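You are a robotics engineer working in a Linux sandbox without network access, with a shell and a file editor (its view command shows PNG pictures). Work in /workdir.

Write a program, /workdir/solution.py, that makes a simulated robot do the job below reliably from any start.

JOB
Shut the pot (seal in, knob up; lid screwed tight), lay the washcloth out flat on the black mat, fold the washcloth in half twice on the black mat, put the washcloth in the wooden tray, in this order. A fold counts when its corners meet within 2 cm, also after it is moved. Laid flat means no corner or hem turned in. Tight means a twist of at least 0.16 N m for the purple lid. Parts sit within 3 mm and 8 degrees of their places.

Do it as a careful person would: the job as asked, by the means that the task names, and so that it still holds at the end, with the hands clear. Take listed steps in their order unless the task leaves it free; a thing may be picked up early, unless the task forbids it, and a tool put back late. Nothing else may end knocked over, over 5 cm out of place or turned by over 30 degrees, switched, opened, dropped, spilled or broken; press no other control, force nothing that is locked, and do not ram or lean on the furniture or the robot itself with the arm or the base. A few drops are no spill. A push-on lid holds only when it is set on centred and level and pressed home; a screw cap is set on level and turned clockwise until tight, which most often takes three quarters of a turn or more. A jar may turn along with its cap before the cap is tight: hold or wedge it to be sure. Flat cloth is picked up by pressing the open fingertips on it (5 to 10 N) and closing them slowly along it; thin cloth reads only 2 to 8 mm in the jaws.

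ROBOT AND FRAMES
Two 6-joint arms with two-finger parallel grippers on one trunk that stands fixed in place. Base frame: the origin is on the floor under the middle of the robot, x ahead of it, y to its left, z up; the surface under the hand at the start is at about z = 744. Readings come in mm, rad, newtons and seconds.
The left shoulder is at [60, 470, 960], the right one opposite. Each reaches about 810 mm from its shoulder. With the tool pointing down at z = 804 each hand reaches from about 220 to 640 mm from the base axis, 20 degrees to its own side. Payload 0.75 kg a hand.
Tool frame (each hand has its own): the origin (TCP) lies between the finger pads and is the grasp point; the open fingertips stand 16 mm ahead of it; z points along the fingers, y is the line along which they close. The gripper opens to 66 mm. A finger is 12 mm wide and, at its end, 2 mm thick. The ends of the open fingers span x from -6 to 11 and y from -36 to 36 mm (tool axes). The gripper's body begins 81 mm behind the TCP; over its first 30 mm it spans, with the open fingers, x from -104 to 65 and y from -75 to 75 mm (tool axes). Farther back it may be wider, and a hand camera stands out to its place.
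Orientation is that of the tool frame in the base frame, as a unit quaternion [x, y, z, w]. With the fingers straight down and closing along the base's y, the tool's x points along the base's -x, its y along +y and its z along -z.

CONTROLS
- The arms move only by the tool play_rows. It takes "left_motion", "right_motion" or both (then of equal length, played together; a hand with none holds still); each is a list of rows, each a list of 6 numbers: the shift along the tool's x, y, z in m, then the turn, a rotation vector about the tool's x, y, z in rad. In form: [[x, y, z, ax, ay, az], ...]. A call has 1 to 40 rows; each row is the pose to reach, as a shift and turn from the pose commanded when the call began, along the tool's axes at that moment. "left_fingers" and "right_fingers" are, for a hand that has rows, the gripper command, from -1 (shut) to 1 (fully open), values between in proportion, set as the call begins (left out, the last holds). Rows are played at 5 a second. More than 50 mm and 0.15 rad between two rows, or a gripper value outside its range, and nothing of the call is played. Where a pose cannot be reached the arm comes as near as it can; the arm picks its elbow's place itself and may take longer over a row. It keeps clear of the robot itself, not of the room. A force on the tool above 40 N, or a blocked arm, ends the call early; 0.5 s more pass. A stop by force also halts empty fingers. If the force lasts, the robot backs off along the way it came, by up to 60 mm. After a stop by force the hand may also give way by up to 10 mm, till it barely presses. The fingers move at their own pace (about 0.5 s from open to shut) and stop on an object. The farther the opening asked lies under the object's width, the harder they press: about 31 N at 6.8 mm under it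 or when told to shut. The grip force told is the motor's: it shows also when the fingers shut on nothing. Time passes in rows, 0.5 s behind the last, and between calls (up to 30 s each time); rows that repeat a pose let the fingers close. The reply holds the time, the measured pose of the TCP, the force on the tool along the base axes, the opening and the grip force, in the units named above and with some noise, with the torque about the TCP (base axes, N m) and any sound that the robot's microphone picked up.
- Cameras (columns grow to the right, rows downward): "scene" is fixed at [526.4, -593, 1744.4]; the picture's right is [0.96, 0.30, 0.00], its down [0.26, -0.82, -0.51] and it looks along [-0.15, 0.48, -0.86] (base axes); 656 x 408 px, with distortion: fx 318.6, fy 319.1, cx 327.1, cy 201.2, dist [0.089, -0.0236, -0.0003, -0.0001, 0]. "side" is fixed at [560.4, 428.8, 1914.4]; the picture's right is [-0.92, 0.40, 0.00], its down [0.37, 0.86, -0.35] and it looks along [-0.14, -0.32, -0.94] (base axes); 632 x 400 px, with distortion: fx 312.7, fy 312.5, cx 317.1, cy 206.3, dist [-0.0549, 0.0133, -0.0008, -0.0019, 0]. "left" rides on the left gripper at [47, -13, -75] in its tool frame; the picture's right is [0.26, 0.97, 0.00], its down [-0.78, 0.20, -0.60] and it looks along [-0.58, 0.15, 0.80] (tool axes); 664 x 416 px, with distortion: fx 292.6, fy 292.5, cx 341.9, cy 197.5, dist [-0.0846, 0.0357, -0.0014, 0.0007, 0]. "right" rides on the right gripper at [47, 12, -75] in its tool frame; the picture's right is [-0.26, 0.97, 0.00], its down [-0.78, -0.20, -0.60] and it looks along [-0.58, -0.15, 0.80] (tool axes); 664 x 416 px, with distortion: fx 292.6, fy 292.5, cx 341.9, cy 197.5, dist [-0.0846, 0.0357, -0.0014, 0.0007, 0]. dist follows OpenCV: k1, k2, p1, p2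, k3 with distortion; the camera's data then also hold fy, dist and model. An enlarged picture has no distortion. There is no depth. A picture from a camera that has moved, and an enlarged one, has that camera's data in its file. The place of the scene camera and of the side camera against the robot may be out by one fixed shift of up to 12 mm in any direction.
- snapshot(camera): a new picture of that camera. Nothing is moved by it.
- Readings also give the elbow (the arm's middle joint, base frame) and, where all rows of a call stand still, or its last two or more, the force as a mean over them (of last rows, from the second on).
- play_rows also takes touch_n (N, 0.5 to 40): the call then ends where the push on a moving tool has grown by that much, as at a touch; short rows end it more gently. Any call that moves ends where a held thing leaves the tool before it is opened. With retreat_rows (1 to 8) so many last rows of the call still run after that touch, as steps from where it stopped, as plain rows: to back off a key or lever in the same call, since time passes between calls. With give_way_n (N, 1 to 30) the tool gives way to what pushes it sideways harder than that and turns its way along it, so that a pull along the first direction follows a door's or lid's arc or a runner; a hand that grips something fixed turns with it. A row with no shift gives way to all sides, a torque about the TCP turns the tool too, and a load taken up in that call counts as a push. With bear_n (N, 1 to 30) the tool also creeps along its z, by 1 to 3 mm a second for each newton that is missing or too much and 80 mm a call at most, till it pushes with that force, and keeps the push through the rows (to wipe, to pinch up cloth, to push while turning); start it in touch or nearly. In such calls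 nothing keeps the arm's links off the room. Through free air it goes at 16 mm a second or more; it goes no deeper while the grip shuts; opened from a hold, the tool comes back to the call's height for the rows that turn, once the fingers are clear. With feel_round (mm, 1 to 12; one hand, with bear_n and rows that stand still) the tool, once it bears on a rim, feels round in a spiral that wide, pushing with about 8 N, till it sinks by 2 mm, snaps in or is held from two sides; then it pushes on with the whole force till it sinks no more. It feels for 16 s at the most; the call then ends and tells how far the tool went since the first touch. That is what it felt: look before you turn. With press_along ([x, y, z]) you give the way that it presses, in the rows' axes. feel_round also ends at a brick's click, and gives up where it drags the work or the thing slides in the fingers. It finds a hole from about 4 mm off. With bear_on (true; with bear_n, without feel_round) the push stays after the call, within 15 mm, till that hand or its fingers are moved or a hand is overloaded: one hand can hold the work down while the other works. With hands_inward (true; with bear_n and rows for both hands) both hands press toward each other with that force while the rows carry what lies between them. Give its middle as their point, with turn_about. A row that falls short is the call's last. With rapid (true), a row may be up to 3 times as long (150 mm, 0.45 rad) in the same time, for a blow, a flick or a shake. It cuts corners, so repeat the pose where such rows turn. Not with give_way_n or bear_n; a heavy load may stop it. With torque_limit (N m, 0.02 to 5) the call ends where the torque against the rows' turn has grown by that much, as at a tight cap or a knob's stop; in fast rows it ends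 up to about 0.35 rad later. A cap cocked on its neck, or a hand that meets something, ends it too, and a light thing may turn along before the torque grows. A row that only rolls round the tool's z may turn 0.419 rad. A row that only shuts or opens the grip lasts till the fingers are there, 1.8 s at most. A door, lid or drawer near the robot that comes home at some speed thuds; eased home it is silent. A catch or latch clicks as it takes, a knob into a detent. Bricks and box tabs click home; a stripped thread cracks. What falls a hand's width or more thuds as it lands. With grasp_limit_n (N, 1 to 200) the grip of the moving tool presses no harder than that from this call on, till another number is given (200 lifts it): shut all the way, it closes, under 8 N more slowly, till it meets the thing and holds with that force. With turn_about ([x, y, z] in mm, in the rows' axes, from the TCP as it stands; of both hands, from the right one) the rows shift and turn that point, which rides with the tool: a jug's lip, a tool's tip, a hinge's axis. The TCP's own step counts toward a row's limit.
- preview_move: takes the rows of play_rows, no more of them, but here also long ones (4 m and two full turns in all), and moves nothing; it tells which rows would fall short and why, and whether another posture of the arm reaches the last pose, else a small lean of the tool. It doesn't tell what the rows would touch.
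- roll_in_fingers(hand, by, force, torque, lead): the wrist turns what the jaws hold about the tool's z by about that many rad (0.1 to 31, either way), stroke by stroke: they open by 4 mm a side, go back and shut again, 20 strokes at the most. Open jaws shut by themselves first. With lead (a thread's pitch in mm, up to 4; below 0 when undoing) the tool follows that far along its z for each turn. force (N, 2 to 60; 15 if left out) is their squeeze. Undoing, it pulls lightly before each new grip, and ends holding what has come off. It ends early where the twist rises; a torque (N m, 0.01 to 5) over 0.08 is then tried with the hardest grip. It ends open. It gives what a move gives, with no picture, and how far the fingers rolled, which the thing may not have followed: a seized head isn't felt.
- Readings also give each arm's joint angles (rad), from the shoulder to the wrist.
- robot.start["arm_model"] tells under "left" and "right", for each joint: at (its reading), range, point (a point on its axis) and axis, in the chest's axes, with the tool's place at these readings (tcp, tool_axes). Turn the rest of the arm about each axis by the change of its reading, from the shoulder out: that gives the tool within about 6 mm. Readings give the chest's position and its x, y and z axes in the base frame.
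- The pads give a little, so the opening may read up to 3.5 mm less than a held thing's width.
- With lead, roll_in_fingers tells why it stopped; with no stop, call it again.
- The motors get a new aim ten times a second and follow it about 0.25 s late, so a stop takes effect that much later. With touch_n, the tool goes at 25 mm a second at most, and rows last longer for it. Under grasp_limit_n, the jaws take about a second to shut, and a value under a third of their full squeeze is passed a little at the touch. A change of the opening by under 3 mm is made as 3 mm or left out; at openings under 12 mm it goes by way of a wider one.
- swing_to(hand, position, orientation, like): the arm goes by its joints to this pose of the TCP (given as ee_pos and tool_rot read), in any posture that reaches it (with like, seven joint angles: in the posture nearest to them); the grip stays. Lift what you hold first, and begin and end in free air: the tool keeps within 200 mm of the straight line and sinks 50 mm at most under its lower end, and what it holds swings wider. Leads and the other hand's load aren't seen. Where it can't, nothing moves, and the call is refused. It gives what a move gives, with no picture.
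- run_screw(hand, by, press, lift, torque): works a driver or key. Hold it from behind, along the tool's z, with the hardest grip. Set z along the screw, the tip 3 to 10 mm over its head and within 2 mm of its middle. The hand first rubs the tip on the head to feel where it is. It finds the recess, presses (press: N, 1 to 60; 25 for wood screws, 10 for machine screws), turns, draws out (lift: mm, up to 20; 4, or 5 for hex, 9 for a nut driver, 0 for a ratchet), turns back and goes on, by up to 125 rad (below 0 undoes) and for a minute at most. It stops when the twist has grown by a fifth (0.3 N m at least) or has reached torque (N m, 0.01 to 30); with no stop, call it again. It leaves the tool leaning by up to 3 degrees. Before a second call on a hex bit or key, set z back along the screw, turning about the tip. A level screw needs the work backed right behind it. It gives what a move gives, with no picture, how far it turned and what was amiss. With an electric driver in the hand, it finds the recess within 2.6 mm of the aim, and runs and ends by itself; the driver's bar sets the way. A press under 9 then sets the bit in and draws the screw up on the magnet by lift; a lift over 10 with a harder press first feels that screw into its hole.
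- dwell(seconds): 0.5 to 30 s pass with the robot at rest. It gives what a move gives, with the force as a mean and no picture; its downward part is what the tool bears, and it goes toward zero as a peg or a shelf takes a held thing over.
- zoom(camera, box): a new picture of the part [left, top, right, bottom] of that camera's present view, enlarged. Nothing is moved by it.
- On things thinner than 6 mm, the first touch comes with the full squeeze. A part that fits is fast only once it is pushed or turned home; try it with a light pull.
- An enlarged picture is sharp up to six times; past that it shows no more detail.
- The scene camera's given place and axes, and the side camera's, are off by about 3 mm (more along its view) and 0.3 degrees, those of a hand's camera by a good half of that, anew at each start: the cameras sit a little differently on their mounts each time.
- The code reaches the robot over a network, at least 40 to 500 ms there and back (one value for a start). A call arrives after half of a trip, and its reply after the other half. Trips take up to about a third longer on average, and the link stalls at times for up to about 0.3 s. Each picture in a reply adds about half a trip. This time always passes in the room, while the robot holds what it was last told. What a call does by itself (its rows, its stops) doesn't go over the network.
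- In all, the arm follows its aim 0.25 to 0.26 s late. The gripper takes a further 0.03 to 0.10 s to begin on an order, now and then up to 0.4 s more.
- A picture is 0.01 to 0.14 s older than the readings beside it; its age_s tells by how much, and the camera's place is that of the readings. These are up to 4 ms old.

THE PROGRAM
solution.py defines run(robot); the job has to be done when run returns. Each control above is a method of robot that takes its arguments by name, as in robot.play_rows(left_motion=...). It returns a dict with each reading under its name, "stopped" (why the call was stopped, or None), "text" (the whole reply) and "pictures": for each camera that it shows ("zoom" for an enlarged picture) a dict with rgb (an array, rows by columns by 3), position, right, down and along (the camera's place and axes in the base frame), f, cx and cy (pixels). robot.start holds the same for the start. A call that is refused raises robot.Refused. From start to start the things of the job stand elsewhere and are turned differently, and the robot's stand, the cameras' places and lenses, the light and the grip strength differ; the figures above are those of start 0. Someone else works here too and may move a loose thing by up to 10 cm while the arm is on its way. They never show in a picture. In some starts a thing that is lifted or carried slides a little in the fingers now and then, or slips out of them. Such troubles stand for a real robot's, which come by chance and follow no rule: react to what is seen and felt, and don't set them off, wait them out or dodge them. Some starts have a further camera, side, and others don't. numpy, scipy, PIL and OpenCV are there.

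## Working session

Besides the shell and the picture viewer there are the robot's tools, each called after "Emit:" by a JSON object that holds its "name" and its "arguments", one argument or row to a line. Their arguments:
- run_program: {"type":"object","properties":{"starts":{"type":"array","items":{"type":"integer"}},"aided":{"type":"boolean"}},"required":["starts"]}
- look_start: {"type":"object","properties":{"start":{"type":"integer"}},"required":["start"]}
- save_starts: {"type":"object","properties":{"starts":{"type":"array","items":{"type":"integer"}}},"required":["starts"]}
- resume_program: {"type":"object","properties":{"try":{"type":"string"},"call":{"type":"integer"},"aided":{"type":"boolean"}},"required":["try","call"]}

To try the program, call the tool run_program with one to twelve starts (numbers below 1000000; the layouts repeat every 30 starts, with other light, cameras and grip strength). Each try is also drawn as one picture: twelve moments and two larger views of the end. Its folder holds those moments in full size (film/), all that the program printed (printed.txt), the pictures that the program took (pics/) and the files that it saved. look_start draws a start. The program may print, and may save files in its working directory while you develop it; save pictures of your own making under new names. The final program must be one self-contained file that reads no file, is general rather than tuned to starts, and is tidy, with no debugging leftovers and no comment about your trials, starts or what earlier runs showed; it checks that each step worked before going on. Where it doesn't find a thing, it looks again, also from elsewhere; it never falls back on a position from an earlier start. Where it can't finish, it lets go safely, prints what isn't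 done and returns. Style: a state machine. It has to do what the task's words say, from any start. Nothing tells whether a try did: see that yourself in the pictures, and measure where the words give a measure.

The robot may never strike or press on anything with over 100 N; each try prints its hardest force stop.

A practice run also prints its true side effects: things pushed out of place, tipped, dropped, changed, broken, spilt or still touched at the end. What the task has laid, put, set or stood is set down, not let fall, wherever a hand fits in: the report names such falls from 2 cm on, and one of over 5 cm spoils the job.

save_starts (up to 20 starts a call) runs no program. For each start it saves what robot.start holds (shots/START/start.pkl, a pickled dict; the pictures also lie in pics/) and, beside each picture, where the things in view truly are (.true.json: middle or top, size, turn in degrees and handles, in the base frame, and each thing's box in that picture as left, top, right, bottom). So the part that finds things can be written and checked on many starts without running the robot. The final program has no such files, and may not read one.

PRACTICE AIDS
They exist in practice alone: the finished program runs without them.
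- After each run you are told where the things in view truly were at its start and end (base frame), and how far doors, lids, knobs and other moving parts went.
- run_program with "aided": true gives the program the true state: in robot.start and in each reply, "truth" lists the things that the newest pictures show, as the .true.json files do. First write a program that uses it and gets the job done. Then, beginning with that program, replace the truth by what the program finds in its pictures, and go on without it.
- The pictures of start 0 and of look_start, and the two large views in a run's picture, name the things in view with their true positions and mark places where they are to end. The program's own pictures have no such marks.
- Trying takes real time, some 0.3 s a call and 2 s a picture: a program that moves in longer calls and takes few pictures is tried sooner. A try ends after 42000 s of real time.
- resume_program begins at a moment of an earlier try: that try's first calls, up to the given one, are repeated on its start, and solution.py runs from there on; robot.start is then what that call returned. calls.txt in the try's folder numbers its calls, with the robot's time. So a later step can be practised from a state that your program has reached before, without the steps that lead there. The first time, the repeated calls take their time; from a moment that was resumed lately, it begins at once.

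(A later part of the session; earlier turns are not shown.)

View /workdir/viz/a.png

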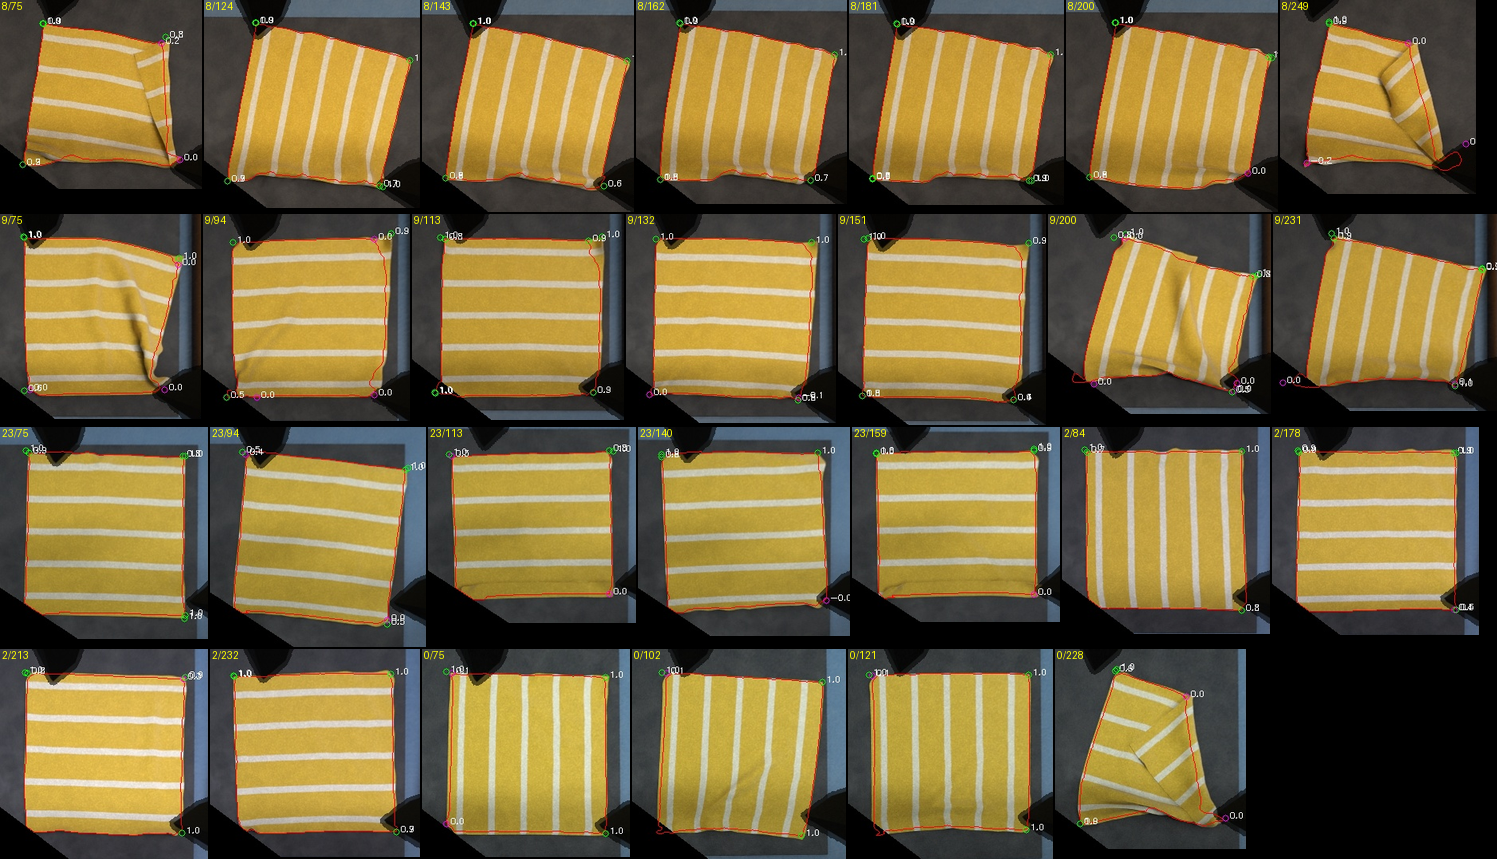

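```bash
cd /workdir; ls; wc -l src/*
```

```text
__pycache__
build
exp
lg
mk
old
pics
queue.txt
runs
shots
show
solution.py
src
src_ctx11
src_ctx8
start0
tools
v
viz
   111 src/10_geometry.py
   201 src/20_picture.py
   323 src/30_arm.py
    79 src/40_survey.py
    89 src/50_rounds.py
   220 src/55_pot.py
   241 src/60_clothview.py
    33 src/62_tray.py
   242 src/70_hand.py
   348 src/75_cloth.py
   156 src/90_main.py
   137 src/dev.py
  2180 total
```

```bash
cd /workdir; cat src/75_cloth.py src/90_main.py
```

```text
class ClothWork:
    """Spreads, folds and stows the cloth."""

    LEFTWARDS = np.pi / 2
    NEARER, RIGHTWARDS = np.array([-1.0, 0.0]), np.array([0.0, -1.0])
    PUSH, BARE_DEPTH, LEAN_APART = 17.0, 3.5, 0.35

    def __init__(self, rig, mat, pot):
        self.rig, self.mat, self.pot = rig, mat, pot
        self.hands = Hands(rig)
        self.left, self.right = self.hands.both
        self.lead, self.helper = self.hands.both
        self.view = self.sheet = self.hem = self.tail = self.tail_place = self.tray = None
        self.hanging = 0.0
        self.tried = []

    def see(self, cameras, centre, half, z=CLOTH_Z):
        """The cloth round centre, as these cameras show it from where they are."""
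        plan = Plan(centre, half, 1.0 if np.max(half) < 160 else 1.5)
        box = at_height(plan.xy[::10, ::10].reshape(-1, 2), z)
        view = ClothView(plan, [self.rig.look_at(camera, box) for camera in cameras], z)
        log_cloth(self.rig)  # DEV
        return view

    def watch(self, hands, centre, half, z=CLOTH_Z):
        """The cloth round centre, seen from above by these hands and by the scene camera."""
        arms = [hand.arm for hand in hands]
        self.rig.move({arm: [lifted(arm, 860), halfway(arm, lifted(arm, 860), watch_pose(arm, centre)),
                             watch_pose(arm, centre)] for arm in arms},
                      speed=200, rest=2, openings={arm: FULL_OPENING for arm in arms})
        view = self.see([arm.name for arm in arms] + ["scene"], centre, half, z)
        if not view.found:
            raise Trouble("the cloth is not where it was")
        return view

    def locate(self):
        """Where the cloth lies, roughly."""
        park(self.rig)
        scene = self.rig.look("scene")
        self.mat = find_mat(scene) or self.mat
        plan = Plan(self.mat.place([30, 0]), [280, 620], 3)
        view = ClothView(plan, [scene])
        for arm, side in ((self.rig.left, 380), (self.rig.right, -380), (self.rig.left, 0)):
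            if not view.found:
                self.rig.move({arm: watch_pose(arm, self.mat.place([0, side]))}, speed=200, rest=2)
                view = ClothView(plan, [self.rig.look(arm.name)])
        if not view.found:
            raise Trouble("the cloth was not found")
        return view.middle

    def look(self, centre=None, half=260):
        centre = self.locate() if centre is None else centre
        hands = [hand for hand in self.hands.both if hand.arm.side * centre[1] > -200]
        self.view = self.watch(hands, centre, half)
        self.sheet = Sheet(self.view)

    def floor(self, spot):
        """The height of what the cloth lies on at this spot, over the mat's."""
        if self.tray is not None and (np.abs(self.tray.local(spot.place)) < TRAY_HALF).all():
            return TRAY_FLOOR_Z - MAT_Z
        on_mat = any(self.mat.holds(spot.place + depth * spot.inward, -3) for depth in (-8, Hand.SCOOP_DEPTH))
        return 0.0 if on_mat else TABLE_Z - MAT_Z

    def look_closely(self, spots, plan, z=CLOTH_Z):
        """Brings each hand over its spot, as plan(hand, spot) tells; returns the spots as they show from there."""
        self.hands.hover({hand: plan(hand, spot) for hand, spot in spots.items()})
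        seen = {}
        for hand, spot in spots.items():
            view = self.see([hand.arm.name], spot.place + 20 * spot.inward, 80, z)
            seen[hand] = spot.seen_in(view) if view.found else None
            if seen[hand] is None:
                raise Trouble("from close by the cloth does not look as it did")
            log("  close look", hand.arm.name, spot.place, seen[hand].place - spot.place, "err", corner_error(self.rig, seen[hand].place))  # DEV
        return seen

    def take(self, spots, plan, z=CLOTH_Z):
        """Pinches each hand's spot as plan(hand, spot) tells, after a close look; returns the spots as seen then."""
        spots, empty = dict(spots), list(spots)
        for _ in range(3):
            spots.update(self.look_closely({hand: spots[hand] for hand in empty}, plan, z))
            self.hands.pinch({hand: plan(hand, spots[hand]) for hand in empty})
            empty = [hand for hand in empty if not hand.holds]
            if not empty:
                return spots
            self.hands.release(empty)
        raise Trouble("the fingers closed on nothing")

    def take_tip(self, hand, corner, way):
        def plan(hand, corner):
            return hand.plan_scoop(corner.tip, self.floor(corner), (way,), Hand.TIP_DEPTH)

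        return self.take({hand: corner}, plan)[hand]

    def edges(self):
        """Places to pick the cloth up by. Best is a hem beside a corner: it then hangs with one corner lowest."""
        view, choices = self.view, []
        for corner in view.true_corners:
            for way, run in zip((1, -1), corner.hems):
                if run >= 54:
                    distance = min(run - 12, 78)
                    choices.append((400 + 50 * corner.score + distance, Edge(corner.view, corner.index + way * distance // 2)))
        for index in range(0, len(view.outline), 8):
            beside = view.along(index, np.arange(-24, 25, 4))
            if view.clear[index] and all(length(corner.place - beside[6]) > 50 for corner in view.corners):
                choices.append((length(beside[6] - view.middle) - 12 * fit_line(beside)[2], Edge(view, index)))
        return [edge for _, edge in sorted(choices, key=lambda choice: -choice[0])
                if length(edge.place - self.pot[:2]) > 75 and all(length(edge.place - p) > 25 for p in self.tried[-3:])]

    def pick_up(self):
        """Takes the cloth by an edge, with the hand that leans least for it, and lifts it clear."""
        def plan(hand, edge):
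            return hand.plan_scoop(edge, self.floor(edge), depth=Hand.TIP_DEPTH)

        for edge in self.edges():
            pinches = {hand: plan(hand, edge) for hand in self.hands.both}
            leans = {hand: length(pinch.stance[4:]) for hand, pinch in pinches.items() if pinch is not None}
            if leans:
                break
        else:
            raise Trouble("the cloth is out of reach")
        self.tried.append(edge.place)
        self.lead, self.helper = self.hands.both[::1 if min(leans, key=leans.get) is self.left else -1]
        park(self.rig, [self.helper.arm])
        self.take({self.lead: edge}, plan)
        self.hands.carry([self.hands.raised([self.lead], 60),
                          {self.lead: stance(self.view.middle, 400, self.lead.stance[3])}], 180)

    def trail(self):
        """Lets the cloth hang and drags it over the mat, so that its lowest corner trails flat before the other hand.

        Returns whether it hung long enough to be stretched between that corner and the hand."""
        hand, eye, side = self.lead, self.helper.arm, self.lead.arm.side
        x, y = self.mat.centre
        place = np.array([x - 110, y / 2 + side * 60])
        self.hands.carry([{hand: stance(place, 450, hand.arm.azimuth(place))}], 180)
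        self.rig.move({eye: aim_pose(eye, eye.shoulder + [230, side * 40, -10], hand.place - 260 * UP)}, speed=200, rest=2)
        self.hanging = hanging = hanging_length(self.rig.look(eye.name), hand.place)
        log("HANG", hand.arm.name, self.hanging, hang_truth(self.rig, hand.place))  # DEV
        if hanging < 120:
            raise Trouble("the cloth does not hang from the hand")
        park(self.rig, [eye])
        self.tail_place = np.array([np.clip(x - 140, 350, 420), np.clip(-side * 60, y - 110, y + 110)])
        way = heading(side * np.arcsin(min((170 + side * (y - self.tail_place[1])) / 360, 0.7)))

        def dragged(distance, z):
            return {hand: stance(self.tail_place + distance * way, z, hand.stance[3])}

        self.hands.carry([dragged(-130, hanging + 30)], 180, rest=3)
        self.hands.carry([dragged(10, hanging - 45), dragged(hanging - 50, 90), dragged(hanging - 10, 20)])
        return hanging > 285

    def stretch(self):
        """Takes the trailing corner too and drags the cloth sideways on, so that a neighbouring corner trails."""
        head, hands = self.lead.place[:2], self.hands
        view = self.watch([self.helper], 0.8 * self.tail_place + 0.2 * head, 190)
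        ends = [corner for corner in view.true_corners + view.corners
                if length(corner.place - head) > np.linalg.norm(view.outline - head, axis=1).max() - 20]
        if not ends:
            raise Trouble("no corner trails")
        self.tail = self.take_tip(self.helper, ends[0], -self.lead.arm.side)
        span = self.left.stance[:2] - self.right.stance[:2]
        width, turned = max(length(span), self.hanging - 20), self.LEFTWARDS - bearing(span)
        yaws = {hand: hand.stance[3] + turned for hand in hands.both}
        x, y = np.clip(self.mat.centre[0] - 220, 265, 330), self.mat.centre[1] - 5

        def dragged(distance, z):
            return {hand: stance([x + distance, y + hand.arm.side * width / 2], z, yaw) for hand, yaw in yaws.items()}

        hands.carry([hands.raised(yaws, 180), dragged(0, 280)], rest=4)
        hands.carry([dragged(120, 185), dragged(300, 70), dragged(340, 20)])
        hands.release([self.lead])

    def take_neighbour(self):
        """Takes the corner that now trails; the stripes tell which hem joins it to the one that is held."""
        held, side = self.helper.place[:2], self.lead.arm.side
        view = self.watch([self.lead], held + [-170, side * 150], 200)
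        corners = [corner for corner in view.true_corners + view.corners
                   if 220 < length(corner.place - held) < 310 and (corner.legs @ unit(held - corner.place)).max() > 0.85]
        if not corners:
            raise Trouble("no second corner trails")
        corner = min(corners, key=lambda corner: corner.place[0] - 60 * corner.score)
        corner = self.take_tip(self.lead, corner, -side)
        leg = corner.leg_along(held - corner.place)
        tail_leg = self.tail.striped if leg == corner.striped else 1 - self.tail.striped
        self.hem = Hem({self.lead: corner, self.helper: self.tail},
                       {self.lead: corner.legs[leg], self.helper: self.tail.legs[tail_leg]})

    def take_hem(self):
        """Takes a hem of a cloth that lies nearly open, beside its best two corners; False if none is within reach."""
        def way(hand, corner):
            return corner.leg_along(hand.arm.side * (b.place - a.place))

        def plan(hand, corner):
            spot = corner.beside(way(hand, corner))
            turn_of_hand = -np.sign(across(hand.arm.side * (b.place - a.place)) @ corner.inward)
            return hand.plan_scoop(spot, self.floor(spot), (turn_of_hand,))

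        corners = self.sheet.corners if self.sheet.measures(CLOTH_SIDE, CLOTH_SIDE, 25, 20, 25) else self.view.true_corners
        pairs = [(a, b) for a in corners for b in corners
                 if 235 < length(a.place - b.place) < CLOTH_SIDE + 20 and a.place[1] > b.place[1] + 100]
        for a, b in sorted(pairs, key=lambda pair: sum(max(c.gap, 6) - c.place[0] / 1000 for c in pair)):
            if plan(self.left, a) is not None and plan(self.right, b) is not None:
                taken = self.take({self.left: a, self.right: b}, plan)
                self.hem = Hem(taken, {hand: corner.legs[way(hand, corner)] for hand, corner in taken.items()})
                return True
        return False

    @property
    def flat_place(self):
        """Where the middle of the open cloth is to lie: on the mat, and within both hands' reach."""
        return np.maximum(self.mat.centre - 45, [470, 0])

    def lay(self):
        """Lets the cloth hang by its hem and draws it flat over the mat, towards the robot."""
        hem, (x, y) = self.hem, self.flat_place
        near = x - CLOTH_SIDE / 2 + Hand.SCOOP_DEPTH
        far = min(near + 370, 745)

        def at(x, z, flips=Hem.HANGING):
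            return hem.stances(np.array([x, y]), z, self.LEFTWARDS, flips)

        self.hands.carry([self.hands.raised(self.hands.both, 120), at(x, 310), at(far, 320)], rest=5)
        show_hands(self.rig, "hem", 200)  # DEV
        self.hands.carry([at(far - 10, 280), at(far - 80, 235), at(near + 50, 55, hem.trailing()),
                          at(near, 8, hem.trailing())], 130)
        self.hands.lay_corners(self.NEARER)
        self.look(self.flat_place, 210)

    @property
    def lies_flat(self):
        """Whether the cloth lies open on the mat, square to the robot, with no corner or hem turned in."""
        return (self.sheet.measures(CLOTH_SIDE, CLOTH_SIDE, 13, 12, 8) and abs(self.sheet.turn) < 0.3
                and self.lies_on_mat and length(self.sheet.middle - self.flat_place) < 75)

    @property
    def lies_on_mat(self):
        return all(self.mat.holds(place, -3) for place in self.sheet.places)

    @property
    def lies_halved(self):
        return self.sheet.measures(CLOTH_SIDE / 2, CLOTH_SIDE, 12, 10, 12) and abs(self.sheet.turn) < 0.3

    @property
    def lies_quartered(self):
        return self.sheet.measures(CLOTH_SIDE / 2, CLOTH_SIDE / 2, 18, 14, 14)

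    def lay_fold(self, end, way):
        """Lifts the ridge that both hands hold, so that the halves hang together, and draws them along way to end."""
        hands, run = self.hands, 195
        span = self.left.stance[:2] - self.right.stance[:2]
        turned = wrap(bearing(way) - np.pi / 2 - bearing(span), np.pi)
        axis, first = heading(bearing(span) + turned), {hand: hand.stance for hand in hands.both}

        def at(back, z):
            return {hand: stance(end - back * way + hand.arm.side * length(span) / 2 * axis, z, start[3] + turned, start[4:])
                    for hand, start in first.items()}

        hands.carry([hands.raised(first, 60), hands.raised(first, 175), at(run, 175)], 120, rest=4)
        show_hands(self.rig, "hang", 130); rel(self.rig, "hang")  # DEV
        hands.carry([at(run - 10, 135), at(run - 60, 98), at(45, 42), at(0, 14)], 100, rest=2)
        hands.release(hands.both)

    def fold_once(self):
        """Pinches up the middle of both side hems and lays the fold towards the robot."""
        sheet = self.sheet
        rel(self.rig, "flat")  # DEV
        self.take({self.left: Spot.between(sheet.far_left, sheet.near_left),
                   self.right: Spot.between(sheet.near_right, sheet.far_right)},
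                  lambda hand, spot: hand.plan_ridge(spot, 12, 1.5, 1))
        end = np.array([max(self.mat.centre[0] - 185, 345), 45.0])
        self.lay_fold(end, self.NEARER)
        self.look(end - 60 * self.NEARER, [140, 210])
        rel(self.rig, "fold1"); shots(self.rig, "fold1", self.sheet.places)  # DEV
        if not (self.lies_halved and self.lies_on_mat):
            raise Trouble("the first fold is not neat")

    def fold_twice(self):
        """Pinches up the middle of both long sides and lays the fold towards the tray.

        At the open side the fingers get only the layer that they touch, so the top one is pushed back to bare a strip
        of the lower one. The right hand, nearer the robot, leans back to make room for the left."""
        def plan(hand, spot):
            if hand is left:
                return hand.plan_ridge(spot, self.BARE_DEPTH, 3, -1, 0.15)
            return hand.plan_ridge(spot, 7, 3, 1, length(pushing.stance[4:]) + self.LEAN_APART)

        sheet, left, right = self.sheet, self.left, self.right
        spots = self.look_closely({left: Spot.between(sheet.far_right, sheet.far_left)}, plan, CLOTH_Z + 2)
        pushing = left.plan_ridge(spots[left], 12, 3, -1, 0.15)
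        self.hands.push(left, pushing, self.PUSH)
        spots[right] = Spot.between(sheet.near_left, sheet.near_right)
        spots = self.look_closely(spots, plan, CLOTH_Z + 1)
        rel(self.rig, "pushed"); shots(self.rig, "pushed", [spots[left].place])  # DEV
        self.hands.pinch({hand: plan(hand, spot) for hand, spot in spots.items()})
        rel(self.rig, "pinched")  # DEV
        corner = sheet.far_right
        inward = unit(sheet.far_left.place - corner.place)
        view = self.see(["scene"], corner.place + 30 * corner.inward, 80, CLOTH_Z + 2)
        log("  END MOVED", view.found and (SheetCorner(view, -corner.inward).place - corner.place) @ inward)  # DEV
        end = np.array([sheet.middle[0], -25.0])
        self.lay_fold(end, self.RIGHTWARDS)
        self.look(end - 60 * self.RIGHTWARDS, 150)
        rel(self.rig, "fold2"); shots(self.rig, "fold2", self.sheet.places)  # DEV
        if not (self.lies_quartered and self.lies_on_mat):
            raise Trouble("the second fold is not neat")

    def find_tray(self):
        pictures = [self.rig.look("scene")]
        if self.right.pinch is None:
            arm = self.rig.right
            self.rig.move({arm: watch_pose(arm, self.mat.place([20, -380]))}, speed=200, rest=2)
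            pictures.append(self.rig.look(arm.name))
        return find_tray(pictures, self.mat)

    def stow(self):
        """Takes the second fold by its middle and draws the cloth, low, over the rim and into the tray."""
        hand, hands, sheet = self.right, self.hands, self.sheet
        park(self.rig, [self.rig.left])
        self.tray = self.find_tray()
        if self.tray is None:
            raise Trouble("the tray was not found")
        self.take({hand: Spot.between(sheet.near_right, sheet.far_right)},
                  lambda hand, spot: hand.plan_clamp(spot, 9), CLOTH_Z + 6)
        rel(self.rig, "clamped")  # DEV
        first = hand.stance

        def at(distance, z):
            return {hand: stance(self.tray.place([along, -distance]), z, self.tray.yaw)}

        hands.carry([{hand: first + [0, -5, 15, 0, 0, 0]}, {hand: first + [0, -40, 41, 0, 0, 0]}], 80)
        tray = self.find_tray()
        if tray is not None and length(tray.centre - self.tray.centre) > 20:
            self.tray = tray
        along = np.clip(self.tray.local(first[:2])[0], -55, 55)
        hands.carry([at(-200, 50), at(-50, 50), at(30, 40), at(62, 16)], 90, rest=2)
        hands.release([hand])

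    def check_stowed(self):
        self.view = self.watch([self.right], self.tray.centre, 190, TRAY_FLOOR_Z + 4)
        self.sheet = Sheet(self.view)
        self.tray = self.find_tray() or self.tray
        if not (np.abs(self.tray.local(self.sheet.places)) < TRAY_HALF + 8).all():
            raise Trouble("the cloth does not lie within the tray")
        rel(self.rig, "stowed"); shots(self.rig, "stowed", self.sheet.places)  # DEV
        if not self.lies_quartered:
            raise Trouble("the folds have come apart")


class Job:
    """The state machine. Each state does one step, checks it and returns the next state."""

    STEPS = ("shut the pot", "lay the washcloth flat", "fold the washcloth twice", "put the washcloth in the tray")
    # For each state: how often it may be entered, and the state to go on with after trouble in it.
    STATES = {
        "survey": (3, "survey"),
        "look_into_pot": (10, "look_into_pot"),
        "insert_seal": (5, "look_into_pot"),
        "press_seal": (4, "look_into_pot"),
        "set_lid_on": (5, "set_lid_on"),
        "turn_lid": (10, "turn_lid"),
        "find_cloth": (20, "find_cloth"),
        "judge_cloth": (40, "find_cloth"),
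        "trail": (16, "find_cloth"),
        "stretch": (12, "find_cloth"),
        "lay": (12, "find_cloth"),
        "fold_once": (6, "find_cloth"),
        "fold_twice": (5, "find_cloth"),
        "stow": (4, "find_cloth"),
    }

    def __init__(self, robot):
        self.rig = Rig(robot)
        self.pot = self.cloth = None
        self.entered = dict.fromkeys(self.STATES, 0)
        self.steps_done = 0
        self.lid_turned = 0.0
        self.mends = 0

    def run(self, state="survey"):
        while state is not None and self.entered[state] < self.STATES[state][0]:
            enter_state(self, state)  # DEV
            self.entered[state] += 1
            try:
                state = getattr(self, state)()
            except Trouble as trouble:
                print(f"{state}: {trouble}")
                note_trouble(self, state, trouble)  # DEV
                self.let_go()
                state = self.STATES[state][1]
        self.let_go()
        park(self.rig)
        left = self.STEPS[self.steps_done:]
        print("Not done: " + "; ".join(left) if left else "Done.")

    def let_go(self):
        """Sets down what the hands hold."""
        try:
            if self.cloth is not None:
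                self.cloth.hands.set_down(self.cloth.mat)
            elif self.pot is not None:
                self.pot.put_back()
        except Trouble as trouble:
            print(f"letting go: {trouble}")

    def survey(self):
        rig = self.rig
        mat = find_mat(rig.first["scene"])
        if mat is None:
            park(rig)
            mat = find_mat(rig.look("scene"))
        if mat is None:
            raise Trouble("the mat was not found")
        note_mat(rig, mat)  # DEV
        if not calibrate_arms(rig, mat):
            raise Trouble("the hands' cameras do not agree on the mat")
        park(rig)
        walls = table_ends([rig.first["scene"], rig.look("scene")], mat) + [5, 22]
        log("walls", walls - mat.centre)  # DEV
        for arm in rig.arms:
            arm.walls = walls
        self.pot = PotWork(rig, mat)
        if PARAMS.get("skip_pot"): return skip_pot(self)  # DEV
        return "look_into_pot"

    def look_into_pot(self):
        empty = self.pot.find_open_pot()
        self.pot.make_room()
        return "insert_seal" if empty else "press_seal"

    def insert_seal(self):
        self.pot.insert_seal()
        return "look_into_pot"

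    def press_seal(self):
        self.pot.press_seal()
        return "set_lid_on"

    def set_lid_on(self):
        self.pot.pot = self.pot.hover(POT, self.pot.pot)
        self.pot.set_lid_on()
        return "turn_lid"

    def turn_lid(self):
        turned, resisted = self.pot.turn_lid()
        self.lid_turned += turned
        if not resisted or self.lid_turned < 1.5 * np.pi:
            return "turn_lid"
        self.steps_done = 1
        self.cloth = ClothWork(self.rig, self.pot.mat, self.pot.hover(CAPPED_POT, self.pot.pot))
        return "find_cloth"

    def find_cloth(self):
        self.steps_done = 1
        self.cloth.look()
        return "judge_cloth"

    def judge_cloth(self):
        """Picks the least that will get the cloth flat; two mends in a row that fail mean starting afresh."""
        cloth = self.cloth
        if cloth.lies_flat:
            self.steps_done = 2
            return "fold_once"
        self.mends += 1
        if self.mends <= 4 and cloth.view.area > 0.6 * CLOTH_SIDE ** 2 and cloth.take_hem():
            return "lay"
        return "trail"

    def trail(self):
        self.mends = 0
        self.cloth.pick_up()
        if self.cloth.trail():
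            return "stretch"
        self.let_go()
        return "find_cloth"

    def stretch(self):
        self.cloth.stretch()
        self.cloth.take_neighbour()
        return "lay"

    def lay(self):
        self.cloth.lay()
        return "judge_cloth"

    def fold_once(self):
        self.mends = 0
        self.cloth.fold_once()
        return "fold_twice"

    def fold_twice(self):
        self.cloth.fold_twice()
        self.steps_done = 3
        return "stow"

    def stow(self):
        self.cloth.stow()
        self.cloth.check_stowed()
        self.steps_done = 4
        return None


def run(robot):
    return dev_run(robot)  # DEV
    Job(robot).run()
```

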